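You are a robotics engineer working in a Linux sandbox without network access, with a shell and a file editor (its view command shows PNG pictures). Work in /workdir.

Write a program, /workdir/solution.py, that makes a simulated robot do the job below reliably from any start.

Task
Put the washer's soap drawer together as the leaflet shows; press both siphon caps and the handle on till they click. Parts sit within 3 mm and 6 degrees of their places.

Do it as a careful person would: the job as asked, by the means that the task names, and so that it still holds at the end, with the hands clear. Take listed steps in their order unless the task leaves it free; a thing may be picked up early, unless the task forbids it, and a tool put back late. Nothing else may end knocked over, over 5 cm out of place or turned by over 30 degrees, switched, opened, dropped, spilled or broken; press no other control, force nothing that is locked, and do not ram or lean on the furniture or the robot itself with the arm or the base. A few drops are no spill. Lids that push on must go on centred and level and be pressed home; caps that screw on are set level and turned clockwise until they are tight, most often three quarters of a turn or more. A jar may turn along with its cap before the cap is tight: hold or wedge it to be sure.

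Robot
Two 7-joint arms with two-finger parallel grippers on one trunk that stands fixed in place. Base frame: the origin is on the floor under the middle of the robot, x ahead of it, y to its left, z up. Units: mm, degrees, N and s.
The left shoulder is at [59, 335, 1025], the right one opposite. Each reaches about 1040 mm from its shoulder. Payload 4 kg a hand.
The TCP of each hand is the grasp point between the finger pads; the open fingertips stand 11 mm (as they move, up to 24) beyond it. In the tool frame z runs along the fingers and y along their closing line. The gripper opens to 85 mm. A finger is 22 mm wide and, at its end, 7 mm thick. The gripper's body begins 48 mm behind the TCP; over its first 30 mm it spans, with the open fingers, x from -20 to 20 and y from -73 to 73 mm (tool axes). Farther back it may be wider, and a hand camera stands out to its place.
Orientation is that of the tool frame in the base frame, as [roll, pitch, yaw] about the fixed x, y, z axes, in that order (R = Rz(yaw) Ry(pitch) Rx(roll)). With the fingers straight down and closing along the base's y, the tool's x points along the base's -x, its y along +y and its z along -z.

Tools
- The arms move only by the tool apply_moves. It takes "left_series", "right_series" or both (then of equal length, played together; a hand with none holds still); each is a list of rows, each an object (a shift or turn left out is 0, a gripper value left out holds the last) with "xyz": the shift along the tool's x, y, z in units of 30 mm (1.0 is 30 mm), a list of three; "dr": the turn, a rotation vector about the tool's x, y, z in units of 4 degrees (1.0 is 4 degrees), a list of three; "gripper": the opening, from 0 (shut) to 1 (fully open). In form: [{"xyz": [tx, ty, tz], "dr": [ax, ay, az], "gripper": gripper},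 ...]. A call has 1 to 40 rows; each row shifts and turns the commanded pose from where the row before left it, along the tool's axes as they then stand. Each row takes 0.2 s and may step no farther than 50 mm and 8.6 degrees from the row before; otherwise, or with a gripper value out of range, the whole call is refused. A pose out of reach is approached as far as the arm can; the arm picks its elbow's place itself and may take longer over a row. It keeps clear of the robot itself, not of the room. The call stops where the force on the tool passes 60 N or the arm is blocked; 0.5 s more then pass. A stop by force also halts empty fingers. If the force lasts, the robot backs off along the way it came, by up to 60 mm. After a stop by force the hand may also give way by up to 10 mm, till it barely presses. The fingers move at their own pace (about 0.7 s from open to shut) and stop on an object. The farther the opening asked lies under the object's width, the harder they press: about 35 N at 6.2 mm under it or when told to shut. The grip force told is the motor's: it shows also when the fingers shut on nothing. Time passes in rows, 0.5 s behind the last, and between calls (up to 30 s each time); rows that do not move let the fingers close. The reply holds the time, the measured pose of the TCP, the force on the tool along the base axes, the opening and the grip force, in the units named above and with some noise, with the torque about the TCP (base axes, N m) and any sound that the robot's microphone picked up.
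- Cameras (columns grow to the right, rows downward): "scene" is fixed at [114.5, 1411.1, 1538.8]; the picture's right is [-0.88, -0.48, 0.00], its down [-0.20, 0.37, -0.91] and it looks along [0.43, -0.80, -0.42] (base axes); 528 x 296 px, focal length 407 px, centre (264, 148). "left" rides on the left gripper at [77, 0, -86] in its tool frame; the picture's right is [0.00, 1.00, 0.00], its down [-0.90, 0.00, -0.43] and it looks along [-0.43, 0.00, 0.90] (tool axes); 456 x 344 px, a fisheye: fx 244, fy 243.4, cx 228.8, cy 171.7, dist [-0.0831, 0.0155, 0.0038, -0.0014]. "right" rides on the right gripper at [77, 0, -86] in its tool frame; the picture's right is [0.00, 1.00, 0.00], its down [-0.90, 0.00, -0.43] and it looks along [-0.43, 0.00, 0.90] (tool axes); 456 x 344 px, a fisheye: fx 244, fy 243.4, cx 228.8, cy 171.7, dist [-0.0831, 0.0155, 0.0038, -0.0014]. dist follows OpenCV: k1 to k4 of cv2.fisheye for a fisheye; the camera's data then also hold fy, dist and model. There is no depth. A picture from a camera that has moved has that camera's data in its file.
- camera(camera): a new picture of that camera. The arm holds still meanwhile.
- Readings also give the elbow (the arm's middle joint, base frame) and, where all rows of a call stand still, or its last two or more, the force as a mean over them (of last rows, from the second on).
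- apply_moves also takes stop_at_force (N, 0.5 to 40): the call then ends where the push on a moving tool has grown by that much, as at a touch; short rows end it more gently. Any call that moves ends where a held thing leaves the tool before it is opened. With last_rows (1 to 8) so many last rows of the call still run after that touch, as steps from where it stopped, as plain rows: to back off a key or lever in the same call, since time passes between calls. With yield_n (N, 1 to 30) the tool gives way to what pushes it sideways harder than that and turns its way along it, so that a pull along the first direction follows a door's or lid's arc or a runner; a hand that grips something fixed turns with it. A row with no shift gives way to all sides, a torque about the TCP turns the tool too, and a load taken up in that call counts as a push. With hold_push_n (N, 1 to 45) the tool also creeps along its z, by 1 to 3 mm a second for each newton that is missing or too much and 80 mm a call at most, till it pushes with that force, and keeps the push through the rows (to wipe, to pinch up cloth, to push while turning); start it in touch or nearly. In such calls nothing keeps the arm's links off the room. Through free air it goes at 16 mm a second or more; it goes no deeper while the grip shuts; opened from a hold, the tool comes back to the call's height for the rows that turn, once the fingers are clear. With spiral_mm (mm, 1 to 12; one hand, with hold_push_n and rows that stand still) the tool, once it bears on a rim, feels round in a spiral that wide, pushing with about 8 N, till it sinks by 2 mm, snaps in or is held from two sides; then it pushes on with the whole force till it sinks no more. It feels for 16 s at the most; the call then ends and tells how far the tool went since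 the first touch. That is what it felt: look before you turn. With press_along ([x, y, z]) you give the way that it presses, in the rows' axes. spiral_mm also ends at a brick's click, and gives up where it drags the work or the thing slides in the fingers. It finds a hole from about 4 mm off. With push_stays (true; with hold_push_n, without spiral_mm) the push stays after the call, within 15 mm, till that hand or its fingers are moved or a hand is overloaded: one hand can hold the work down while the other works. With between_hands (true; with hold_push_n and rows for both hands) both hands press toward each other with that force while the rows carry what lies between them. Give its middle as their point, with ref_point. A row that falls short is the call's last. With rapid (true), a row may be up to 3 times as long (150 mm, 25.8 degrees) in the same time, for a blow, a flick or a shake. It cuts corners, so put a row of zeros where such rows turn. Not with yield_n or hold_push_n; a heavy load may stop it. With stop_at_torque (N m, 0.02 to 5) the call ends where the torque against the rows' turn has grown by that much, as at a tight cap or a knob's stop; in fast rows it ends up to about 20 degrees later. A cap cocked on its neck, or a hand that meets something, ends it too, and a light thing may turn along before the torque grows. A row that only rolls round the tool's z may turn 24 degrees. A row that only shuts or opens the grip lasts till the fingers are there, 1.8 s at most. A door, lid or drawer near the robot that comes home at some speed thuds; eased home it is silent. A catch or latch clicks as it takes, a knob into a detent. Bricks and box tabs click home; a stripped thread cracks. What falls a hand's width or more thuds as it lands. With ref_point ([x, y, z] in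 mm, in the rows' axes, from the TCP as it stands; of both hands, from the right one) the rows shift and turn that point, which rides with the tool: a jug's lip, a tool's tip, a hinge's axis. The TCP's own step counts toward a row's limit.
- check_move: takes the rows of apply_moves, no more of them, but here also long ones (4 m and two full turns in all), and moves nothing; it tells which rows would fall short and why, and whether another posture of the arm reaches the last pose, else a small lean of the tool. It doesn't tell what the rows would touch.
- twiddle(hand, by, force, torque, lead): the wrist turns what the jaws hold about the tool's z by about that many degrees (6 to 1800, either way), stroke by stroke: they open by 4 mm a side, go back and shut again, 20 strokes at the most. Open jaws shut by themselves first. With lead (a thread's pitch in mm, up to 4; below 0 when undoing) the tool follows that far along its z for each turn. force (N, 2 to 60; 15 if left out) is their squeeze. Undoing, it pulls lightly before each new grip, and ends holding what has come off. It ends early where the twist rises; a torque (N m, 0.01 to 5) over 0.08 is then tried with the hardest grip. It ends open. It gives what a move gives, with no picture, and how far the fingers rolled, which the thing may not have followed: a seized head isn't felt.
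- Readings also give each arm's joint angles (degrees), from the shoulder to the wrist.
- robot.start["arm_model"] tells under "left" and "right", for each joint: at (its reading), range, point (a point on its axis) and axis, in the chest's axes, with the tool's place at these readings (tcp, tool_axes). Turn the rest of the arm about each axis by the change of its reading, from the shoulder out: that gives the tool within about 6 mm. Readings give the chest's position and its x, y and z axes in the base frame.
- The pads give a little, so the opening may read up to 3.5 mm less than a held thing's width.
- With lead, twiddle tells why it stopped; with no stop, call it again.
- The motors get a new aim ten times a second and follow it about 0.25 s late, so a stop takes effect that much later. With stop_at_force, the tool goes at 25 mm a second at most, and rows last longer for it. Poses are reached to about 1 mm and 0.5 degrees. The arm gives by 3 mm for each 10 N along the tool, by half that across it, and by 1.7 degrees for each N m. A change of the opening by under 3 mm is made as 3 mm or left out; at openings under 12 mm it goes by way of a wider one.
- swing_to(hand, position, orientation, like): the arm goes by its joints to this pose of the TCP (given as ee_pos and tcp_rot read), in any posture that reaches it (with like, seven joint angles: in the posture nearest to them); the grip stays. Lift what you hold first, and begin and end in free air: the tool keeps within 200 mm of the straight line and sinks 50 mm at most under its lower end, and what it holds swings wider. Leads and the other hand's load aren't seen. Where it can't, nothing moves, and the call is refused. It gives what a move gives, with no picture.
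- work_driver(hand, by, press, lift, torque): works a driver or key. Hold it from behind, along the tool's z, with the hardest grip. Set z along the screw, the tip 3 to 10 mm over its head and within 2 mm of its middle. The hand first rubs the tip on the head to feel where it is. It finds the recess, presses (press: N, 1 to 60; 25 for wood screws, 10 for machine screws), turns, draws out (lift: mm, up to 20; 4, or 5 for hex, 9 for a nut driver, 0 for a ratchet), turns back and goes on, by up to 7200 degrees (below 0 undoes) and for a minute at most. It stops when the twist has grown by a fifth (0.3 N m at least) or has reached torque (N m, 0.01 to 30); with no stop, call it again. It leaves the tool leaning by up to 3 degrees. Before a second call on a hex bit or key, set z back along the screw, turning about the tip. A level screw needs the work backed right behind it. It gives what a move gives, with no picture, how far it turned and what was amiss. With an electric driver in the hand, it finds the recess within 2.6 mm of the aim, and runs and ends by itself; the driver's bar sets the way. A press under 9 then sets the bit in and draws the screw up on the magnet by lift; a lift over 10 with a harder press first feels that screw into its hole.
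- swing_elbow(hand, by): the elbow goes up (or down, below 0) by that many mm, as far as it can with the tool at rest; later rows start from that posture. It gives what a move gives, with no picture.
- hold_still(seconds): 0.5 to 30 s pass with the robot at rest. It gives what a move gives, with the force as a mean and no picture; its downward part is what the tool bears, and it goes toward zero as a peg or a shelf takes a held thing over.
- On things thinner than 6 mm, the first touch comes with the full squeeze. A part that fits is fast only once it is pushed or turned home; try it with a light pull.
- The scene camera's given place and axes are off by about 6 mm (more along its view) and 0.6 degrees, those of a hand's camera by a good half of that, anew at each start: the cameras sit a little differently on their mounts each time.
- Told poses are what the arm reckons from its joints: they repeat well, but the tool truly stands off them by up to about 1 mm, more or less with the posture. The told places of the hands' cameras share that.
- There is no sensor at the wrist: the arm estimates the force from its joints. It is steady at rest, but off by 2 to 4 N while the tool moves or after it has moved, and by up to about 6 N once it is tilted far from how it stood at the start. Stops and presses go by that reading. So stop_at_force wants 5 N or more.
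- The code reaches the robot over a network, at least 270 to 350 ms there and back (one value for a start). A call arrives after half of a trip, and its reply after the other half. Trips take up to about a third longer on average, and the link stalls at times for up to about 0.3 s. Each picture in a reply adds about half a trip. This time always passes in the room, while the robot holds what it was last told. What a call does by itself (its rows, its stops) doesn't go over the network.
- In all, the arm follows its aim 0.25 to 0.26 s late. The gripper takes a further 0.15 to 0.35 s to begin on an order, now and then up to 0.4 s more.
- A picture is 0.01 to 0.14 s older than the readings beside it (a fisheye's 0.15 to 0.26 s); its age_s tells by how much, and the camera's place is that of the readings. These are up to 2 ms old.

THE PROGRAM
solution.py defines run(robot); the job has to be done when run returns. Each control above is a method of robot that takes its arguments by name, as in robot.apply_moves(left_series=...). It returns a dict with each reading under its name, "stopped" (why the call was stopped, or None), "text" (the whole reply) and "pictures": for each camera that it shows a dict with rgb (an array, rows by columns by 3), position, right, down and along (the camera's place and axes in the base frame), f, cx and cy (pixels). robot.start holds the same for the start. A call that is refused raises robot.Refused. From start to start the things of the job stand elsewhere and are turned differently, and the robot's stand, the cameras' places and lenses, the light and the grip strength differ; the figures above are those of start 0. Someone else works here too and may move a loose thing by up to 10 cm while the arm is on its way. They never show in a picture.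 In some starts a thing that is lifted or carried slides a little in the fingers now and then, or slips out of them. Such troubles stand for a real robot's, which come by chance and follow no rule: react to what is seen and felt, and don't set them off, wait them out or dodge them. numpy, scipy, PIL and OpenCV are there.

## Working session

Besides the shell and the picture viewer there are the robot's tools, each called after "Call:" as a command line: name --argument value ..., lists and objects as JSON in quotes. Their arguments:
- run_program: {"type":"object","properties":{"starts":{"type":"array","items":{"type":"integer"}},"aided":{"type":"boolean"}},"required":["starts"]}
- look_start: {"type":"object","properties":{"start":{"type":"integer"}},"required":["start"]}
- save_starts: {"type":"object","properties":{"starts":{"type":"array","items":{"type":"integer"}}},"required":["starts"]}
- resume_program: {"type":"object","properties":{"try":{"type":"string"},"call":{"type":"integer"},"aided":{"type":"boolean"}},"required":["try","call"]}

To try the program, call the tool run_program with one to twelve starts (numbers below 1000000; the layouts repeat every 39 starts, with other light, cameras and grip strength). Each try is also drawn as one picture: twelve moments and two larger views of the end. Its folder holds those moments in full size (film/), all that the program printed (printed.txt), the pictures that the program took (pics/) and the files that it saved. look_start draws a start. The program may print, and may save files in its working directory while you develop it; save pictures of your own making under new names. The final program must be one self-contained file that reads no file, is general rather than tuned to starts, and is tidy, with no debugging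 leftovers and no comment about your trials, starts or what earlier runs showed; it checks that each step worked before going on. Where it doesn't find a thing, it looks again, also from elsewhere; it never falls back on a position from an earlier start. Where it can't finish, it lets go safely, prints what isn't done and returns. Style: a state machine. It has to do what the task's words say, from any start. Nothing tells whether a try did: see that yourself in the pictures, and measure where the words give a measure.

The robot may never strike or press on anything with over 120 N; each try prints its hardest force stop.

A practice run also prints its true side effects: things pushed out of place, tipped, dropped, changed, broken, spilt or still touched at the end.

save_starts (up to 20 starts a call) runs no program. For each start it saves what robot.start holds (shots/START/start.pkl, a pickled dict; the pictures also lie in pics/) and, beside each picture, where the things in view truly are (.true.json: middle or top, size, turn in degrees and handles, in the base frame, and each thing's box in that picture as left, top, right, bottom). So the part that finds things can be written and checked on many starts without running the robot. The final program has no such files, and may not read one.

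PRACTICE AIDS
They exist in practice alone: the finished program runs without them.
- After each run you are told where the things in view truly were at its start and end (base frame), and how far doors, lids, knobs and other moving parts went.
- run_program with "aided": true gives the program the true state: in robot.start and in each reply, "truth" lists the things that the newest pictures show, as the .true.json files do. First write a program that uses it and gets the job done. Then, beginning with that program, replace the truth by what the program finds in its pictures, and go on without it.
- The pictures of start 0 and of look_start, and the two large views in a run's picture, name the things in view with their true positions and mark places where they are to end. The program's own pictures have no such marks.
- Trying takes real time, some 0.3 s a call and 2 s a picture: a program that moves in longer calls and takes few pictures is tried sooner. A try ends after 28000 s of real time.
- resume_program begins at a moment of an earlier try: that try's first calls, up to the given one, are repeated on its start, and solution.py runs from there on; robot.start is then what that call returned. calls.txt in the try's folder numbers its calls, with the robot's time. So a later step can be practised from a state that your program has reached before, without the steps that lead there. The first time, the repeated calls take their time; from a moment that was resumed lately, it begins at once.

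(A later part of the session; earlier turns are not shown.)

```bash
cd /workdir; ls -la . src dev runs; wc -l src/*.py dev/*.py; cat src/10_head.py
```

```text
.:
total 48
drwxr-xr-x  9 agent agent 4096 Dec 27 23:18 .
drwxr-xr-x 22 root  root  4096 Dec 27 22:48 ..
drwxr-xr-x  2 agent agent 4096 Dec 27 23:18 dev
drwxr-xr-x  2 agent agent 4096 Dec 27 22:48 pics
drwxr-xr-x  5 agent agent 4096 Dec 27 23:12 runs
drwxr-xr-x 31 agent agent 4096 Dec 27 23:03 shots
-rw-r--r--  1 agent agent 4399 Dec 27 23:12 solution.py
drwxr-xr-x  2 agent agent 4096 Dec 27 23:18 src
drwxr-xr-x  3 agent agent 4096 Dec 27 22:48 start0
drwxr-xr-x  2 agent agent 4096 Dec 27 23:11 tmp
-rw-r--r--  1 agent agent  116 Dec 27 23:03 tools_view.py

dev:
total 9304
drwxr-xr-x 2 agent agent    4096 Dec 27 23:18 .
drwxr-xr-x 9 agent agent    4096 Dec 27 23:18 ..
-rw-r--r-- 1 agent agent    2186 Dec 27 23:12 base.py
-rw-r--r-- 1 agent agent     306 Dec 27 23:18 build.py
-rw-r--r-- 1 agent agent 9467514 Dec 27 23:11 cal4.pkl
-rw-r--r-- 1 agent agent     629 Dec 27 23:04 e1.py
-rw-r--r-- 1 agent agent    1679 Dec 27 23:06 e2.py
-rw-r--r-- 1 agent agent    2213 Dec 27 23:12 e3.py
-rw-r--r-- 1 agent agent    1600 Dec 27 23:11 f1.py
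-rw-r--r-- 1 agent agent    4633 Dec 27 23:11 fitlib.py
-rw-r--r-- 1 agent agent    1493 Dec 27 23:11 ortho.py
-rw-r--r-- 1 agent agent     485 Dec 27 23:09 sheet.py
-rw-r--r-- 1 agent agent    1109 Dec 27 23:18 t_board.py
-rw-r--r-- 1 agent agent    1596 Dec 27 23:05 vis.py

runs:
total 20
drwxr-xr-x 5 agent agent 4096 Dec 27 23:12 .
drwxr-xr-x 9 agent agent 4096 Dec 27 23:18 ..
drwxr-xr-x 4 agent agent 4096 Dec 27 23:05 003_start4
drwxr-xr-x 4 agent agent 4096 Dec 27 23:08 004_start4
drwxr-xr-x 4 agent agent 4096 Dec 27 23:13 005_start4

src:
total 44
drwxr-xr-x 2 agent agent  4096 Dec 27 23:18 .
drwxr-xr-x 9 agent agent  4096 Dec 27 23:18 ..
-rw-r--r-- 1 agent agent  2634 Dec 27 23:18 10_head.py
-rw-r--r-- 1 agent agent 12515 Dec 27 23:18 20_shapes.py
-rw-r--r-- 1 agent agent 12949 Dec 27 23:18 30_vision.py
   87 src/10_head.py
  238 src/20_shapes.py
  245 src/30_vision.py
   42 dev/base.py
    7 dev/build.py
   16 dev/e1.py
   39 dev/e2.py
   31 dev/e3.py
   19 dev/f1.py
   77 dev/fitlib.py
   27 dev/ortho.py
   12 dev/sheet.py
   18 dev/t_board.py
   28 dev/vis.py
  886 total
"""Puts the washer's soap drawer together in the order of the leaflet.

Every part is found in the hand cameras' pictures by fitting its drawing to them, and is
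measured again in the fingers, just over its place, before it is put in.  A state machine
(class Job) takes each part through find, take, aim, fit and check.  Units: mm, degrees, N.
"""
import itertools
from functools import cached_property, lru_cache

import cv2
import numpy as np
from scipy.spatial import cKDTree
from scipy.spatial.transform import Rotation


class Trouble(Exception):
    """A step did not work out; the state machine looks again."""


# ------------------------------------------------------------------ poses (4 x 4 matrices)

X, Y, Z = np.eye(3)


def unit(vector):
    return vector / (np.linalg.norm(vector, axis=-1, keepdims=True) + 1e-12)


def pose(position=(0, 0, 0), axes=np.eye(3)):
    result = np.eye(4)
    result[:3, :3], result[:3, 3] = axes, position
    return result


def shift(x=0.0, y=0.0, z=0.0):
    return pose((x, y, z))


def turn(axis, degrees, about=np.zeros(3)):
    axes = Rotation.from_rotvec(unit(np.asarray(axis, float)) * degrees, degrees=True).as_matrix()
    return pose(about - axes @ about, axes)


def inverse(frame):
    return pose(-frame[:3, :3].T @ frame[:3, 3], frame[:3, :3].T)


def carry(frame, points):
    return np.asarray(points, float) @ frame[:3, :3].T + frame[:3, 3]


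def nudge(steps):
    """Pose, or poses, of six numbers each: a shift and a rotation vector."""
    steps = np.asarray(steps, float)
    result = np.tile(np.eye(4), steps.shape[:-1] + (1, 1))
    result[..., :3, :3] = Rotation.from_rotvec(steps[..., 3:], degrees=True).as_matrix()
    result[..., :3, 3] = steps[..., :3]
    return result


def offset(origin, frame):
    """The six numbers that lead from one pose to another, in the axes of the first."""
    step = inverse(origin) @ frame
    return np.r_[step[:3, 3], Rotation.from_matrix(step[:3, :3]).as_rotvec(degrees=True)]


def apart(one, other):
    """Distance and angle between two poses."""
    step = offset(one, other)
    return np.linalg.norm(step[:3]), np.linalg.norm(step[3:])


def angle(one, other):
    return np.degrees(np.arccos(np.clip(unit(one) @ unit(other), -1, 1)))


def frame_of(position, z_axis, y_hint):
    z_axis = unit(np.asarray(z_axis, float))
    x_axis = unit(np.cross(y_hint, z_axis))
    return pose(position, np.column_stack([x_axis, np.cross(z_axis, x_axis), z_axis]))


def heading(azimuth, elevation=0.0):
    a, e = np.radians([azimuth, elevation])
    return np.array([np.cos(a) * np.cos(e), np.sin(a) * np.cos(e), np.sin(e)])
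```

```bash
cd /workdir; cat src/20_shapes.py
```

```text
# ------------------------------------------------------------------ shapes

def spread(low, high, spacing):
    count = max(1, int(round((high - low) / spacing)))
    return low + (np.arange(count) + 0.5) * (high - low) / count, (high - low) / count


def circle(radius, spacing):
    turns, _ = spread(0, 2 * np.pi, min(spacing / radius, 0.5))
    return np.column_stack([np.cos(turns), np.sin(turns), 0 * turns])


class Shape:
    """Boxes (x0, x1, y0, y1, z0, z1), rods along z (x, y, z0, z1, radius) and the mouths of
    holes (middle, outward normal, radius)."""

    def __init__(self, boxes=(), rods=(), holes=(), spacing=3.0):
        self.boxes = np.sort(np.array(boxes, float).reshape(-1, 3, 2), axis=2)
        self.rods, self.holes, self.spacing = list(rods), list(holes), spacing
        spans = list(self.boxes) + [[(x - r, x + r), (y - r, y + r), (a, b)] for x, y, a, b, r in rods]
        self.low, self.high = np.min(spans, axis=(0, 2)), np.max(spans, axis=(0, 2))
        self.middle = (self.low + self.high) / 2

    def distance(self, points):
        """Signed distance of points from the surface."""
        best = np.full(len(points), np.inf)
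        overs = [np.maximum(box[:, 0] - points, points - box[:, 1]) for box in self.boxes]
        overs += [np.column_stack([np.hypot(points[:, 0] - x, points[:, 1] - y) - r,
                                   np.maximum(a - points[:, 2], points[:, 2] - b)])
                  for x, y, a, b, r in self.rods]
        for over in overs:
            best = np.minimum(best, np.linalg.norm(np.maximum(over, 0), axis=1) + np.minimum(over.max(1), 0))
        return best

    def entry(self, eye, rays, grown=0.0):
        """How far each ray from the eye runs before it enters the shape."""
        def slabs(low, high, reciprocal):
            first, second = (low - grown - eye) * reciprocal, (high + grown - eye) * reciprocal
            return np.minimum(first, second), np.maximum(first, second)

        result = np.full(len(rays), np.inf)
        reciprocal = 1 / np.where(np.abs(rays) < 1e-9, 1e-9, rays)
        near, far = slabs(self.low, self.high, reciprocal)
        close = np.flatnonzero((near.max(1) < far.min(1)) & (far.min(1) > 0))
        rays, reciprocal, best = rays[close], reciprocal[close], result[close]
        spans = []
        for box in self.boxes:
            near, far = slabs(box[:, 0], box[:, 1], reciprocal)
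            spans.append((near.max(1), far.min(1)))
        for x, y, a, b, r in self.rods:
            near, far = slabs(np.full(3, a), np.full(3, b), reciprocal)
            start, square = eye[:2] - (x, y), (rays[:, :2] ** 2).sum(1) + 1e-12
            mid = -(rays[:, :2] @ start) / square
            half = np.sqrt(np.maximum(mid ** 2 - (start @ start - (r + grown) ** 2) / square, 0))
            spans.append((np.maximum(near[:, 2], mid - half), np.minimum(far[:, 2], mid + half)))
        for near, far in spans:
            best = np.where((near < far) & (near > 0), np.minimum(best, near), best)
        result[close] = best
        return result

    @cached_property
    def skin(self):
        """Points on the surface, and their normals scaled by the area each stands for."""
        points, normals = [], []
        for box, axis, side in itertools.product(self.boxes, range(3), (0, 1)):
            lines = [([box[k, side]], 1.0) if k == axis else spread(*box[k], self.spacing) for k in range(3)]
            points.append(np.array(list(itertools.product(*[line for line, _ in lines]))))
            area = np.prod([step for _, step in lines])
            normals.append(np.tile(np.eye(3)[axis] * (2 * side - 1) * area, (len(points[-1]), 1)))
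        for x, y, a, b, r in self.rods:
            heights, step = spread(a, b, self.spacing)
            ring = circle(r, self.spacing)
            points += [ring * r + (x, y, z) for z in heights]
            normals += [ring * 2 * np.pi * r / len(ring) * step] * len(heights)
            radii, step = spread(0, r, self.spacing)
            for radius, (z, sign) in itertools.product(radii, ((a, -1), (b, 1))):
                ring = circle(radius, self.spacing)
                points.append(ring * radius + (x, y, z))
                normals.append(np.tile(Z * sign * 2 * np.pi * radius / len(ring) * step, (len(ring), 1)))
        points, normals = np.vstack(points), np.vstack(normals)
        keep = self.distance(points + 0.1 * unit(normals)) > 0.05
        return points[keep], normals[keep]

    @cached_property
    def creases(self):
        """Points on the sharp outer edges, with the normals of the faces that meet there."""
        found = []
        for box, axis, i, j in itertools.product(self.boxes, range(3), (0, 1), (0, 1)):
            a, b = (axis + 1) % 3, (axis + 2) % 3
            line, _ = spread(*box[axis], self.spacing * 0.7)
            points = np.zeros((len(line), 3))
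            points[:, axis], points[:, a], points[:, b] = line, box[a, i], box[b, j]
            found.append(np.broadcast_arrays(points, np.eye(3)[a] * (2 * i - 1), np.eye(3)[b] * (2 * j - 1)))
        for x, y, a, b, r in self.rods:
            ring = circle(r, self.spacing * 0.5)
            found += [np.broadcast_arrays(ring * r + (x, y, z), ring, Z * sign) for z, sign in ((a, -1), (b, 1))]
        points, first, second = (np.vstack(column) for column in zip(*found))
        keep = np.all([self.distance(points + 0.2 * side) > 0.05
                       for side in (first + second, first - second, second - first)], axis=0)
        found = [(points[keep], first[keep], second[keep])]
        for middle, normal, r in self.holes:
            ring = circle(r, self.spacing * 0.5) @ frame_of(middle, normal, (1, 2, 3))[:3, :3].T
            found.append(np.broadcast_arrays(ring * r + middle, -ring, np.asarray(normal, float)))
        return [np.vstack(column) for column in zip(*found)]

    @cached_property
    def hull(self):
        """Points that stand for the shape when it is kept clear of other things."""
        return np.vstack([self.skin[0], self.creases[0]])

    def edges(self, eye):
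        """Edge points that face the eye, their directions, and which lie on the outline."""
        points, first, second = self.creases
        facing = [((eye - points) * normal).sum(1) > 0 for normal in (first, second)]
        keep = facing[0] | facing[1]
        found = [(points[keep], np.cross(first, second)[keep], (facing[0] ^ facing[1])[keep])]
        for x, y, a, b, r in self.rods:
            toward = np.r_[eye[:2] - (x, y), 0]
            share = min(r / (np.linalg.norm(toward) + 1e-9), 1.0)
            heights, _ = spread(a, b, self.spacing * 0.5)
            for sign in (-1, 1):
                normal = unit(toward) * share + np.cross(Z, unit(toward)) * sign * np.sqrt(1 - share ** 2)
                line = normal * r + (x, y, 0) + heights[:, None] * Z
                line = line[self.distance(line + 0.2 * normal) > 0.05]
                found.append((line, np.tile(Z, (len(line), 1)), np.ones(len(line), bool)))
        return [np.concatenate(column) for column in zip(*found)]


class Body:
    """A shape at a place in the base frame."""

    def __init__(self, shape, place, colour=None):
        self.shape, self.pose, self.colour = shape, place, colour

    @property
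    def middle(self):
        return carry(self.pose, self.shape.middle)

    def entry(self, eye, rays, grown=0.0):
        return self.shape.entry(carry(inverse(self.pose), eye), rays @ self.pose[:3, :3], grown)


def clearance(points, bodies, enough=12.0):
    """The least distance from the points to the bodies, told up to 'enough'."""
    least = enough
    for body in bodies:
        local = carry(inverse(body.pose), points)
        local = local[((local > body.shape.low - least) & (local < body.shape.high + least)).all(1)]
        if len(local):
            least = min(least, body.shape.distance(local).min())
    return least


def mirrored(boxes, axis):
    boxes = np.array(boxes, float).reshape(-1, 3, 2)
    twins = boxes.copy()
    twins[:, axis] *= -1
    return [box.ravel() for box in np.vstack([boxes, twins])]


def cheeks(x, y, length, inner, outer, height, along=0):
    """Two blocks with a gap between them that runs along x (0) or y (1)."""
    spans = [[(-length / 2, length / 2), (side * inner, side * outer)] for side in (-1, 1)]
    return [(*np.add(span[along], x), *np.add(span[1 - along], y), *height) for span in spans]


# ------------------------------------------------------------------ the drawings of the kit
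# The board's frame lies in the middle of its top, with the leaflet toward +x and the drawer's
# front toward +y.  The frames of the parts lie in the middle of their feet.

NEAR_SLOTS, FAR_SLOTS, ROW = (20, -50), (40, -85), 34
POSTS = ((-ROW, 50), (-ROW, -15))
FLOOR, RIM, POST_TOP = 4.0, 56.0, 30.0
CAP_LENGTH, CAP_RADIUS = 38.0, 11.0
HOLE_HEIGHT, PEG_LENGTH = 46.0, 7.0
PLATE_RACKS = ((-15, -290), (85, -210), (-15, -210), (85, -290))

BOARD = Shape([(-140, 140, -340, 340, -10, 0)], spacing=6)
TABLE = Shape([(-155, 480, -385, 385, -40, -10)], spacing=20)
RACKS = Shape(
    [box for x, y in PLATE_RACKS for box in cheeks(x, y, 40, 2.5, 8.5, (0, 12))]
    + [box for y in (-35, 65) for box in cheeks(-100, y, 30, 2.5, 8.5, (0, 12), along=1)]
    + [box for x in (-15, 115) for box in cheeks(x, 304, 24, 4.5, 10.5, (0, 14))]
    + [box for y in (-90, 50) for box in cheeks(55, y, 40, 70.5, 76.5, (0, 12), along=1)]
    + [(25, 85, -146.5, -140.5, 0, 12), (13, 107, 198, 222, 0, 10)])
LEAFLET = Shape([(0, 4, -210, 210, 0, 305)], spacing=8)
LEAFLET_STANDS = shift(163, 0, -10) @ turn(Y, 30)
SHELL = Shape(
    mirrored([(66, 70, -120, 120, 0, RIM)], 0) + mirrored([(-70, 70, 116, 120, 0, RIM)], 1)
    + [(-70, 70, -120, 120, 0, FLOOR), (-35, 35, 120, 124.5, 0, 54), (-45, 45, 124.5, 128, 0, 54),
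       (-51, 51, 120, 128, 0, 4)]
    + [box for y in NEAR_SLOTS for box in cheeks(-63, y, 6, 2.5, 5.5, (FLOOR, 48))]
    + [box for y in FAR_SLOTS for box in cheeks(63, y, 6, 2.5, 5.5, (FLOOR, 48))]
    + [box for y in (-113, 113) for box in cheeks(0, y, 6, 2.5, 5.5, (FLOOR, 48), along=1)],
    rods=[(x, y, FLOOR, POST_TOP, 4.2) for x, y in POSTS])
SHELL_STANDS = shift(55, -20)
CAP = Shape(rods=[(0, 0, 0, CAP_LENGTH, CAP_RADIUS)])
LONG_DIVIDER = Shape(
    [(-115.5, 115.5, -2, 2, 0, 52), (-30, 0, -2, 2, 52, 70)]
    + [box for x in NEAR_SLOTS for box in cheeks(x, 5, 6, 2.5, 5.5, (2, 45), along=1)]
    + [box for x in FAR_SLOTS for box in cheeks(x, -5, 6, 2.5, 5.5, (2, 45), along=1)])
PLATE = Shape([(-31.5, 31.5, -2, 2, 0, 50), (-12, 12, -2, 2, 50, 68)], spacing=2.5)
COVER = Shape([(-47, 47, -35, 35, 7, 10), (-29, -5, -5, 5, 10, 26)], holes=[((23, 0, 10), Z, 16)])
PANEL = Shape(
    [(-80, 80, -4, 4, 0, 80)] + mirrored([(45.5, 51, -12, -4, 4, 52), (38, 51, -12, -8.5, 4, 52)], 0),
    holes=[((x, 4, HOLE_HEIGHT), Y, 3.5) for x in (-35, 35)])
HANDLE = Shape([(-50, 50, -8, 8, 23, 35)], spacing=2.5,
               rods=[rod for x in (-35, 35) for rod in ((x, 0, PEG_LENGTH, 23, 7), (x, 0, 0, PEG_LENGTH, 3))])


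# ------------------------------------------------------------------ the hand, in its tool frame

FULL_OPENING = 85.0
EYE = pose((77, 0, -86), np.column_stack([(0, 1, 0), (-0.9013, 0, -0.4332), (-0.4332, 0, 0.9013)]))


def fingertip(opening):
    """How far the fingertips stand beyond the TCP."""
    return np.sqrt(57.0 ** 2 - (opening / 2 - 6.5) ** 2) - 33.0


@lru_cache(maxsize=None)
def hand_shape(opening):
    half, tip = opening / 2, fingertip(opening)
    knuckle, crank = np.array([half + 25, tip - 50]), np.array([56 + opening / 7, -64 - opening * 0.28])
    boxes = [(-11, 11, half, half + 7.5, tip - 37.5, tip), (-8, 8, half, half + 14, tip - 38, tip - 5),
             (-14, 14, half + 2, half + 17, tip - 50, tip - 37), (-14, 14, half + 2, half + 26, tip - 55, tip - 42)]
    for share in np.linspace(0, 1, 6):
        y, z = knuckle + (crank - knuckle) * share
        boxes.append((-14, 14, y - 7, y + 7, z - 7, z + 7))
        y, z = (half + 10) * (1 - share) + 13 * share, (tip - 55) * (1 - share) - 80 * share
        boxes.append((-19, 19, y - 7, y + 7, z - 7, z + 7))
    return Shape(mirrored(boxes, 1) + [(-20, 20, -28, 28, -70, -48), (-20, 20, -44, 44, -100, -62),
                                       (-59, -30, -16, 16, -122, -79), (62, 99, -17, 17, -115, -79),
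                                       (35, 65, -17, 17, -126, -100), (35, 84, -47, 47, -168, -141)],
                 rods=[(0, 0, -320, -98, 42)], spacing=6)
```

```bash
cd /workdir; cat src/30_vision.py; cat dev/build.py; cat dev/base.py
```

```text
# ------------------------------------------------------------------ pictures

STEADY_VIEW = np.array([0.5, 0.5, 0.5, 0.12, 0.12, 0.12])
LOOSE_MOUNT = np.array([3.0, 3.0, 3.0, 0.4, 0.4, 0.4])


def sample(image, pixels, method=cv2.INTER_LINEAR):
    """Values of an image at a two-dimensional array of pixels."""
    pixels = pixels.astype(np.float32)
    return cv2.remap(image, pixels[..., 0], pixels[..., 1], method)


class View:
    """A hand camera's picture, the place it was taken from, and the hands that hide part of it."""

    def __init__(self, picture, arm, hands):
        self.rgb = np.asarray(picture["rgb"], np.float32)
        self.focal = np.array([picture["f"], picture.get("fy", picture["f"])])
        self.centre = np.array([picture["cx"], picture["cy"]])
        self.lens = np.r_[np.asarray(picture["dist"], float)[::-1], 1.0]
        self.told = pose(picture["position"], np.column_stack([picture[k] for k in ("right", "down", "along")]))
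        self.arm, self.hands, self.drift = arm, hands, np.zeros(6)

    @property
    def pose(self):
        return self.told @ nudge(self.arm.mount + self.drift)

    @property
    def eye(self):
        return self.pose[:3, 3]

    def project(self, points):
        local = carry(inverse(self.pose), points)
        across = np.hypot(local[..., 0], local[..., 1]) + 1e-9
        theta = np.minimum(np.arctan2(across, local[..., 2]), 1.5)
        scale = theta * np.polyval(self.lens, theta ** 2) / across
        return self.centre + self.focal * local[..., :2] * scale[..., None]

    def rays(self, pixels):
        flat = (pixels - self.centre) / self.focal
        radius = np.linalg.norm(flat, axis=-1, keepdims=True) + 1e-9
        theta = radius
        for _ in range(8):
            theta = radius / np.polyval(self.lens, theta ** 2)
        return np.concatenate([flat / radius * np.sin(theta), np.cos(theta)], axis=-1) @ self.pose[:3, :3].T

    def framed(self, pixels, border=4):
        size = np.array(self.rgb.shape[1::-1])
        return (((pixels > border) & (pixels < size - 1 - border)).all(-1)
                & (np.linalg.norm((pixels - self.centre) / self.focal, axis=-1) < 0.95))

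    def sees(self, points, bodies):
        """Which of the points lie in the picture with nothing in front of them."""
        eye = self.eye
        rays, reach = unit(points - eye), np.linalg.norm(points - eye, axis=1)
        seen = self.framed(self.project(points))
        for body, grown in [(hand, 1.5) for hand in self.hands] + [(body, -0.1) for body in bodies]:
            seen[seen] = body.entry(eye, rays[seen], grown) > reach[seen] - 0.5
        return seen

    @cached_property
    def grid(self):
        """Every second pixel of every second row."""
        rows, columns = self.rgb.shape[:2]
        return np.stack(np.meshgrid(np.arange(0.5, columns, 2), np.arange(0.5, rows, 2)), axis=-1)

    def covered(self, bodies, grown):
        """Mask of the pixels in which these bodies stand."""
        rays, mask = self.rays(self.grid).reshape(-1, 3), np.zeros(self.grid.shape[:2], bool)
        for body in bodies:
            mask |= np.isfinite(body.entry(self.eye, rays, grown)).reshape(mask.shape)
        return mask.repeat(2, 0).repeat(2, 1)

    @cached_property
    def blind(self):
        return self.covered(self.hands, 1.0) | ~self.framed(self.grid, 0).repeat(2, 0).repeat(2, 1)

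    def likeness(self, colour):
        """For each pixel, from -1 to 1, whether it has this colour."""
        rgb = cv2.GaussianBlur(self.rgb, (0, 0), 0.6) / self.arm.white
        light = rgb.mean(2)
        red, green, blue = np.moveaxis(rgb / (3 * light[..., None] + 0.06), 2, 0)
        greenish, reddish = green - (red + blue) / 2, red - blue
        margins = {
            "wood": ((reddish - 0.12) / 0.04, (light - 0.2) / 0.05),
            "blue": ((-reddish - 0.13) / 0.08,),
            "green": ((greenish - 0.115) / 0.03, (green - red - 0.06) / 0.03),
            "orange": ((red - green - 0.2) / 0.05, (light - 0.1) / 0.04),
            "black": ((0.22 - light) / 0.06, (0.12 - np.abs(reddish)) / 0.04),
            "grey": ((0.085 - np.abs(reddish)) / 0.04, (0.032 - greenish) / 0.015, (light - 0.13) / 0.05),
        }[colour]
        return np.clip(np.min(margins, axis=0), -1, 1).astype(np.float32)

    def evidence(self, colour, known):
        """The likeness, left open where a known body may hide a thing or pass for it."""
        alike = [body for body in known if body.colour == colour]
        result = self.likeness(colour)
        result[self.covered([body for body in known if body not in alike], 1.0) & (result < 0)] = 0
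        result[self.blind | self.covered(alike, 2.0)] = 0
        return result

    def edges(self, body, bodies):
        """The edge points of a body that this picture can show, and their normals in it."""
        points, ways, outline = body.shape.edges(carry(inverse(body.pose), self.eye))
        world = carry(body.pose, points)
        seen = self.sees(world, bodies) & (np.linalg.norm(world - self.eye, axis=1) < 520)
        pixels = self.project(world)
        along = self.project(carry(body.pose, points + 0.5 * ways)) - pixels
        if (seen & outline).any():
            seen &= outline | (cKDTree(pixels[seen & outline]).query(pixels)[0] > 3.5)
        seen &= np.linalg.norm(along, axis=1) > 0.1
        return points[seen], unit(along[seen])[:, ::-1] * (-1, 1)

    def nearest_edges(self, pixels, normals, reach):
        """Along each normal: how far off the likeliest edge lies, and how strong it is."""
        steps = np.arange(-reach - 1, reach + 1.01, 0.25)
        line = pixels[:, None] + normals[:, None] * steps[:, None]
        beside = (normals[:, ::-1] * (-1, 1))[:, None]
        profile = sum(sample(self.rgb, line + side * beside, cv2.INTER_CUBIC) for side in (-1, 0, 1)) / 3
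        slope = np.linalg.norm(profile[:, 4:] - profile[:, :-4], axis=2) / np.sqrt(3)
        before, middle, after, steps = slope[:, :-2], slope[:, 1:-1], slope[:, 2:], steps[3:-3]
        merit = np.where((middle >= before) & (middle > after), middle * np.exp(-(steps / reach) ** 2), 0)
        best = np.arange(len(pixels)), merit.argmax(1)
        curve = np.minimum(before[best] - 2 * middle[best] + after[best], -1e-6)
        distance = steps[best[1]] + np.clip(0.125 * (before[best] - after[best]) / curve, -0.25, 0.25)
        return distance, np.where(merit[best] > 0, middle[best], 0)


def fit_edges(views, free, fixed, others=(), reaches=(4, 3, 2, 1.5, 1.5), mounts=False):
    """Moves the free bodies ({body: how far it may be off, along and about its axes}) and the
    cameras until the edges of the free and the fixed bodies lie on those in the pictures."""
    arms = list({view.arm.name: view.arm for view in views}.values()) if mounts else []
    owners = list(free) + list(views) + arms
    column = {owner: slice(6 * i, 6 * i + 6) for i, owner in enumerate(owners)}
    spreads = np.concatenate(list(free.values()) + [STEADY_VIEW] * len(views) + [LOOSE_MOUNT] * len(arms))
    state = np.concatenate([np.zeros(6)] * len(free) + [view.drift for view in views] + [arm.mount for arm in arms])
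    starts = {body: body.pose @ pose(body.shape.middle) for body in free}
    bodies = list(free) + list(fixed)

    def leverage(frame, points, gradient):
        return np.hstack([gradient @ frame[:3, :3],
                          np.radians(np.cross(points - frame[:3, 3], gradient) @ frame[:3, :3])])

    for round_, reach in enumerate(reaches):
        if round_ % 2 == 0:
            edges = [(view, body, *view.edges(body, bodies + list(others))) for view in views for body in bodies]
        matches = []
        for view, body, points, normals in edges:
            if len(points):
                pixels = view.project(carry(body.pose, points))
                distance, strength = view.nearest_edges(pixels, normals, reach)
                matches.append((view, body, points, normals, pixels + normals * distance[:, None],
                                np.clip((strength - 3) / 15, 0, 1)))
        for _ in range(3):
            normal, pull = np.diag(spreads ** -2.0), -state * spreads ** -2.0
            for view, body, points, normals, targets, trust in matches:
                world = carry(body.pose, points)
                pixels = view.project(world[None] + np.vstack([np.zeros(3), np.eye(3) * 0.1])[:, None])
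                miss = ((targets - pixels[0]) * normals).sum(1)
                gradient = ((pixels[1:] - pixels[0]) * normals).sum(2).T / 0.1
                rows = np.zeros((len(points), len(state)))
                rows[:, column[view]] = -leverage(view.pose, world, gradient)
                if mounts:
                    rows[:, column[view.arm]] = rows[:, column[view]]
                if body in free:
                    rows[:, column[body]] = leverage(pose(body.middle, starts[body][:3, :3]), world, gradient)
                weight = 2 * trust / (1 + (miss / max(0.4, reach / 3)) ** 2) ** 2
                normal += rows.T @ (rows * weight[:, None])
                pull += rows.T @ (weight * miss)
            state = state + np.linalg.solve(normal, pull)
            for body in free:
                body.pose = starts[body] @ nudge(state[column[body]]) @ pose(-body.shape.middle)
            for view in views:
                view.drift = state[column[view]]
            for arm in arms:
                arm.mount = state[column[arm]]


def support(views, body, others):
    """The share of a body's edges that the pictures bear out, and how many were in sight."""
    hits = []
    for view in views:
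        points, normals = view.edges(body, [body] + list(others))
        if len(points):
            distance, strength = view.nearest_edges(view.project(carry(body.pose, points)), normals, 2)
            hits.extend((np.abs(distance) < 0.8) & (strength > 4))
    return (np.mean(hits) if hits else 0.0), len(hits)


def coverage(views, maps, shape, poses):
    """For each pose, how well the shape covers its colour in the pictures (1 at best)."""
    points, normals = shape.skin
    every = max(1, len(points) // 350)
    picks = np.random.default_rng(0).permutation(len(points))[::every]
    world = points[picks] @ poses[:, :3, :3].transpose(0, 2, 1) + poses[:, None, :3, 3]
    normals = normals[picks] @ poses[:, :3, :3].transpose(0, 2, 1)
    gained, usual = 0.0, 0.0
    for view, evidence in zip(views, maps):
        toward = view.eye - world
        area = np.maximum((toward * normals).sum(2), 0) / np.linalg.norm(toward, axis=2) ** 3
        gained = gained + (area * sample(evidence, view.project(world))).sum(1)
        usual = usual + area.sum(1)
    return gained, usual


def climb(merit, start, spreads, middle, rounds=7, count=120):
    """Random search for the pose of most merit near a start; turns are about 'middle'."""
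    random = np.random.default_rng(1)
    best, spreads = np.zeros(6), np.asarray(spreads, float)
    before, after = start @ pose(middle), pose(-middle)
    for round_ in range(rounds):
        steps = best + random.normal(size=(count, 6)) * spreads * 0.68 ** round_
        steps[0] = best
        merits = merit(before @ nudge(steps) @ after)
        best = steps[merits.argmax()]
    return before @ nudge(best) @ after, merits.max()


def overhead(view, image, frame, xs, ys):
    """An image as it falls on the plane z = 0 of a frame; its rows run along x."""
    grid = np.stack(np.meshgrid(xs, ys, [0.0], indexing="ij"), axis=-1)[:, :, 0]
    return sample(image, view.project(carry(frame, grid)))


def find_board(views):
    """The board's rough pose: wood of its size, with the pale shell at its place on it."""
    cell = 8.0
    xs, ys = np.arange(0, 1100, cell), np.arange(-900, 900, cell)
    maps = [np.where(view.blind, 0, view.likeness("wood")).astype(np.float32) for view in views]
    across, along = np.meshgrid(np.arange(-36, 37) * cell, np.arange(-54, 55) * cell, indexing="ij")
    best = (-1.0, None)
    for height in np.arange(650, 851, 10.0):
        plan = sum(overhead(view, wood, shift(z=height), xs, ys) for view, wood in zip(views, maps))
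        for yaw in range(-24, 25, 3):
            x, y, _ = np.moveaxis(carry(turn(Z, -yaw), np.stack([across, along, 0 * along], -1)), -1, 0)
            beyond = np.maximum(np.abs(x) - BOARD.high[0], np.abs(y) - BOARD.high[1])
            pattern = np.where(beyond < -30, 0.2, np.where(beyond < 0, 1.0, np.where(beyond < 30, -1.0, 0.0)))
            pattern[(np.abs(x - SHELL_STANDS[0, 3]) < 60) & (np.abs(y - SHELL_STANDS[1, 3]) < 110)] = -0.5
            match = cv2.matchTemplate(plan, pattern.astype(np.float32), cv2.TM_CCORR) / np.abs(pattern).sum()
            row, column = np.unravel_index(match.argmax(), match.shape)
            if match.max() > best[0]:
                best = match.max(), shift(xs[row + 36], ys[column + 54], height) @ turn(Z, yaw)
    return best[1] if best[0] > 0.3 else None


import glob,sys
def source(): return ''.join(open(f).read() for f in sorted(glob.glob('/workdir/src/*.py')))
if __name__=='__main__':
    s=source().rstrip()+'\n'
    open('/workdir/dev/sol.py','w').write(s)
    for f in sys.argv[1:]: s+='\n\n'+open(f).read()
    open('/workdir/solution.py','w').write(s)
import numpy as np, cv2, pickle, time
from scipy.spatial.transform import Rotation as Rot

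def rpy(r): return Rot.from_euler('xyz', r, degrees=True).as_matrix()
def rot(axis, deg):
    axis=np.asarray(axis,float); return Rot.from_rotvec(axis/np.linalg.norm(axis)*np.radians(deg)).as_matrix()
X,Y,Z=np.eye(3)
DOWN=np.diag([-1.,1.,-1.])

class Bot:
    def __init__(s,robot):
        s.r=robot; s.last=dict(robot.start); s.n=0; s.log=[]; s.aim={h:s.pose(h) for h in('left','right')}
    def pose(s,h): return np.array(s.last[h+'_ee_pos'],float), rpy(s.last[h+'_tcp_rot'])
    def take(s,rep):
        s.last.update(rep); return rep
    def rows(s,p0,R0,p1,R1,step=40,turn=7.5,grip=None):
        rv=Rot.from_matrix(R0.T@R1).as_rotvec()
        n=max(1,int(np.ceil(np.linalg.norm(p1-p0)/step)),int(np.ceil(np.degrees(np.linalg.norm(rv))/turn)))
        out=[];R=R0
        for i in range(n):
            row={'xyz':(R.T@(p1-p0)/n/30).tolist(),'dr':(np.degrees(rv)/n/4).tolist()}
            if grip is not None: row['gripper']=grip
            out.append(row); R=R@Rot.from_rotvec(rv/n).as_matrix()
        return out
    def go(s,h,*way,step=40,turn=7.5,grip=None,**kw):
        p,R=s.aim[h]; rows=[]
        for q,Q in way:
            q=np.array(q,float); rows+=s.rows(p,R,q,Q,step,turn,grip); p,R=q,Q
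        while rows:
            rep=s.take(s.r.apply_moves(**{h+'_series':rows[:40]},**kw)); rows=rows[40:]
            if rep['stopped']: break
        pp,RR=s.pose(h); s.aim[h]=(pp,RR) if rep['stopped'] else (p,R)
        print('go',h,np.round(p,1),'err',np.round(pp-p,1),np.round(np.degrees(Rot.from_matrix(RR@R.T).as_rotvec()),1),'F',rep[h+'_force'],'open',rep[h+'_opening'],rep['stopped'],'q',rep[h+'_joint angles'],'t',rep['time_s'])
        return rep
    def pic(s,c,name):
        rep=s.take(s.r.camera(camera=c)); p=rep['pictures'][c]
        p=dict(p); p['truth']=rep.get('truth')
        if c!='scene': p['tcp']=s.pose(c)
        pickle.dump(p,open(f'{name}.pkl','wb')); cv2.imwrite(f'{name}.png',p['rgb'][:,:,::-1]); return p
CAM=np.array([77.,0,-86])
def cam_pose(target,R,dist):
    along=R@np.array([-0.433,0,0.901]); return np.array(target,float)-along*dist-R@CAM, R
```

```bash
cd /workdir; ls runs/*; ls tmp; cat dev/t_board.py dev/sheet.py dev/vis.py; cat shots/4/pics/000_scene.true.json | head -80
```

```text
runs/003_start4:
L0.pkl
L0.png
L0_-140.pkl
L0_-140.png
L0_-47.pkl
L0_-47.png
L0_140.pkl
L0_140.png
L0_47.pkl
L0_47.png
L1_-140.pkl
L1_-140.png
L1_-47.pkl
L1_-47.png
L1_140.pkl
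L1_140.png
L1_47.pkl
L1_47.png
L2_-140.pkl
L2_-140.png
L2_-47.pkl
L2_-47.png
L2_140.pkl
L2_140.png
L2_47.pkl
L2_47.png
calls.txt
film
film.png
pics
printed.txt
solution.py

runs/004_start4:
calls.txt
cap_a.pkl
cap_a.png
cap_b.pkl
cap_b.png
cap_c.pkl
cap_c.png
cap_d.pkl
cap_d.png
cov_a.pkl
cov_a.png
cov_b.pkl
cov_b.png
film
film.png
fp_a.pkl
fp_a.png
fp_b.pkl
fp_b.png
fp_c.pkl
fp_c.png
fp_d.pkl
fp_d.png
h_a.pkl
h_a.png
ld_a.pkl
ld_a.png
ld_b.pkl
ld_b.png
ld_c.pkl
ld_c.png
ld_d.pkl
ld_d.png
p_a.pkl
p_a.png
p_b.pkl
p_b.png
pics
printed.txt
s_a.pkl
s_a.png
s_all.pkl
s_all.png
s_b.pkl
s_b.png
s_c.pkl
s_c.png
s_d.pkl
s_d.png
s_e.pkl
s_e.png
s_f.pkl
s_f.png
s_g.pkl
s_g.png
s_h.pkl
s_h.png
s_i.pkl
s_i.png
s_j.pkl
s_j.png
s_k.pkl
s_k.png
solution.py

runs/005_start4:
calls.txt
film
film.png
g_back.pkl
g_back.png
g_back_r.pkl
g_front22.pkl
g_front22.png
g_front22_r.pkl
g_front4.pkl
g_front4.png
g_front45.pkl
g_front45.png
g_front45_r.pkl
g_front4_r.pkl
g_front85.pkl
g_front85.png
g_front85_r.pkl
g_side.pkl
g_side.png
g_side2.pkl
g_side2.png
g_side2_r.pkl
g_side_r.pkl
own22.pkl
own22.png
own4.pkl
own4.png
own45.pkl
own45.png
own85.pkl
own85.png
pics
printed.txt
solution.py
a.png
b.png
c.png
l0.png
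l1.png
l2.png
x.png
import build,time,pickle,json
exec(build.source())
class A:
    def __init__(s,n): s.name=n; s.mount=np.zeros(6); s.white=np.full(3,210.,np.float32)
def truth(s):
    T={}
    for c in ['scene','left','right']:
        for t in json.load(open(f'/workdir/shots/{s}/pics/000_{c}.true.json'))['things']: T[(t['name'],tuple(t['centre']))]=t
    return list(T.values())
for s in range(29):
    st=pickle.load(open(f'../shots/{s}/start.pkl','rb'))
    hands=[Body(hand_shape(85),pose(st[h+'_ee_pos'],Rotation.from_euler('xyz',st[h+'_tcp_rot'],degrees=True).as_matrix())) for h in('left','right')]
    V=[View(st['pictures'][h],A(h),hands) for h in('left','right')]
    t=time.time(); B=find_board(V); t1=time.time()
    c=[t for t in truth(s) if 'board' in t['name']][0]['centre']; T=shift(c[0],c[1],750)
    b=Body(BOARD,B); sh=Body(SHELL,B@SHELL_STANDS)
    fit_edges(V,{b:np.array([10,10,10,.01,.01,3])},[],[sh],reaches=(8,6,4,3,2),mounts=True)
    print(s,offset(T,B).round(1),offset(T,b.pose).round(1),round(t1-t,2),round(time.time()-t1,2),support(V,b,[sh]), [V[0].rgb.shape, V[0].focal.round(), V[0].centre])
import sys
from vis import *
def sheet(d,names,out,cols=2,s=2,crop=None):
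    ims=[]
    for n in names:
        a=load(f'{d}/{n}.pkl')['rgb']
        if crop: a=a[crop[1]:crop[3],crop[0]:crop[2]]
        a=up(a,s).copy(); cv2.putText(a,n,(5,20),0,0.7,(255,255,0),2); ims.append(a)
    while len(ims)%cols: ims.append(ims[0]*0)
    save(out,np.vstack([np.hstack(ims[i:i+cols]) for i in range(0,len(ims),cols)]))
if __name__=='__main__':
    sheet(sys.argv[1],sys.argv[3:],sys.argv[2])
import numpy as np, cv2, pickle
def load(p): return pickle.load(open(p,'rb'))
def project(c,P):
    P=np.asarray(P,float); d=P-np.asarray(c['position'])
    x=d@np.asarray(c['right']); y=d@np.asarray(c['down']); z=d@np.asarray(c['along'])
    if c.get('model')=='fisheye':
        r=np.hypot(x,y)+1e-12; th=np.arctan2(r,z); k=c['dist']; t2=th*th
        td=th*(1+t2*(k[0]+t2*(k[1]+t2*(k[2]+t2*k[3]))))
        return np.stack([c['cx']+c['f']*td*x/r,c['cy']+c['fy']*td*y/r],-1)
    return np.stack([c['cx']+c['f']*x/z,c['cy']+c['f']*y/z],-1)
def ray(c,uv):
    uv=np.asarray(uv,float)
    x=(uv[...,0]-c['cx'])/c['f']; y=(uv[...,1]-c['cy'])/c.get('fy',c['f'])
    if c.get('model')=='fisheye':
        td=np.hypot(x,y)+1e-12; th=td.copy(); k=c['dist']
        for _ in range(10):
            t2=th*th; th=th-(th*(1+t2*(k[0]+t2*(k[1]+t2*(k[2]+t2*k[3]))))-td)/(1+t2*(3*k[0]+t2*(5*k[1]+t2*(7*k[2]+t2*9*k[3]))))
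        x,y,z=np.sin(th)*x/td,np.sin(th)*y/td,np.cos(th)
    else: z=np.ones_like(x)
    d=x[...,None]*np.asarray(c['right'])+y[...,None]*np.asarray(c['down'])+z[...,None]*np.asarray(c['along'])
    return d/np.linalg.norm(d,axis=-1,keepdims=True)
def plane(c,o,u,v,ur,vr,res):
    U,V=np.meshgrid(np.arange(ur[0],ur[1],res),np.arange(vr[0],vr[1],res))
    P=np.asarray(o,float)+U[...,None]*np.asarray(u,float)+V[...,None]*np.asarray(v,float)
    m=project(c,P).astype(np.float32)
    return cv2.remap(c['rgb'],m[...,0],m[...,1],cv2.INTER_CUBIC)
def save(n,a): cv2.imwrite(n,np.ascontiguousarray(a[:,:,::-1]))
def up(a,s): return cv2.resize(a,None,fx=s,fy=s,interpolation=cv2.INTER_CUBIC)
{"time_s": 0.0, "things": [{"name": "long divider", "centre": [428.0, 30.0, 785.0], "size": [231.0, 16.0, 70.0], "yaw": -90.0, "tilt": 0, "foot_top_z": [750.0, 820.0], "box": [327, 171, 345, 193]}, {"name": "short divider", "centre": [613.0, -160.0, 784.0], "size": [4.0, 63.0, 68.0], "yaw": -90.0, "tilt": 0, "foot_top_z": [750.0, 818.0], "box": [318, 157, 327, 166]}, {"name": "gel flap", "centre": [613.0, -240.0, 784.0], "size": [4.0, 63.0, 68.0], "yaw": -90.0, "tilt": 0, "foot_top_z": [750.0, 818.0], "box": [323, 154, 332, 164]}, {"name": "sieve", "centre": [513.0, -160.0, 784.0], "size": [4.0, 63.0, 68.0], "yaw": -90.0, "tilt": 0, "foot_top_z": [750.0, 818.0], "box": [332, 161, 341, 172]}, {"name": "short divider", "centre": [513.0, -240.0, 784.0], "size": [4.0, 63.0, 68.0], "yaw": -90.0, "tilt": 0, "foot_top_z": [750.0, 818.0], "box": [337, 157, 346, 168]}, {"name": "softener cover", "centre": [433.0, 276.0, 763.0], "size": [94.0, 70.0, 26.0], "yaw": -90.0, "tilt": 0, "foot_top_z": [750.0, 776.0], "box": [306, 196, 325, 208]}, {"name": "front panel", "centre": [578.0, 350.0, 790.0], "size": [160.0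, 80.0, 16.0], "yaw": 180.0, "tilt": 90, "foot_top_z": [750.0, 830.0], "box": [272, 184, 298, 206]}, {"name": "siphon cap", "centre": [477.0, 9.0, 761.0], "size": [22.0, 22.0, 38.0], "yaw": 36.0, "tilt": 90, "foot_top_z": [750.0, 772.0]}, {"name": "siphon cap", "centre": [468.0, -314.0, 751.0], "size": [22.0, 22.0, 38.0], "yaw": -104.0, "tilt": 90, "foot_top_z": [740.0, 762.0]}, {"name": "drawer handle", "centre": [498.0, 278.0, 758.0], "size": [100.0, 16.0, 35.0], "yaw": -91.0, "tilt": 90, "foot_top_z": [750.0, 766.0], "box": [299, 194, 312, 204]}, {"name": "soap drawer shell", "centre": [583.0, 34.0, 778.0], "size": [248.0, 140.0, 56.0], "yaw": -90.0, "tilt": 0, "foot_top_z": [750.0, 806.0], "box": [292, 162, 332, 190]}, {"name": "soap drawer job board", "centre": [528.0, 50.0, 752.0], "size": [680.0, 280.0, 24.0], "yaw": -90.0, "tilt": 0, "foot_top_z": [740.0, 764.0], "box": [268, 161, 362, 216]}, {"name": "soap drawer leaflet", "centre": [785.0, 50.0, 873.0], "size": [420.0, 193.0, 265.0], "yaw": -90.0, "tilt": 0, "foot_top_z": [740.0, 1005.0], "box": [250, 124, 310, 189]}]}
```

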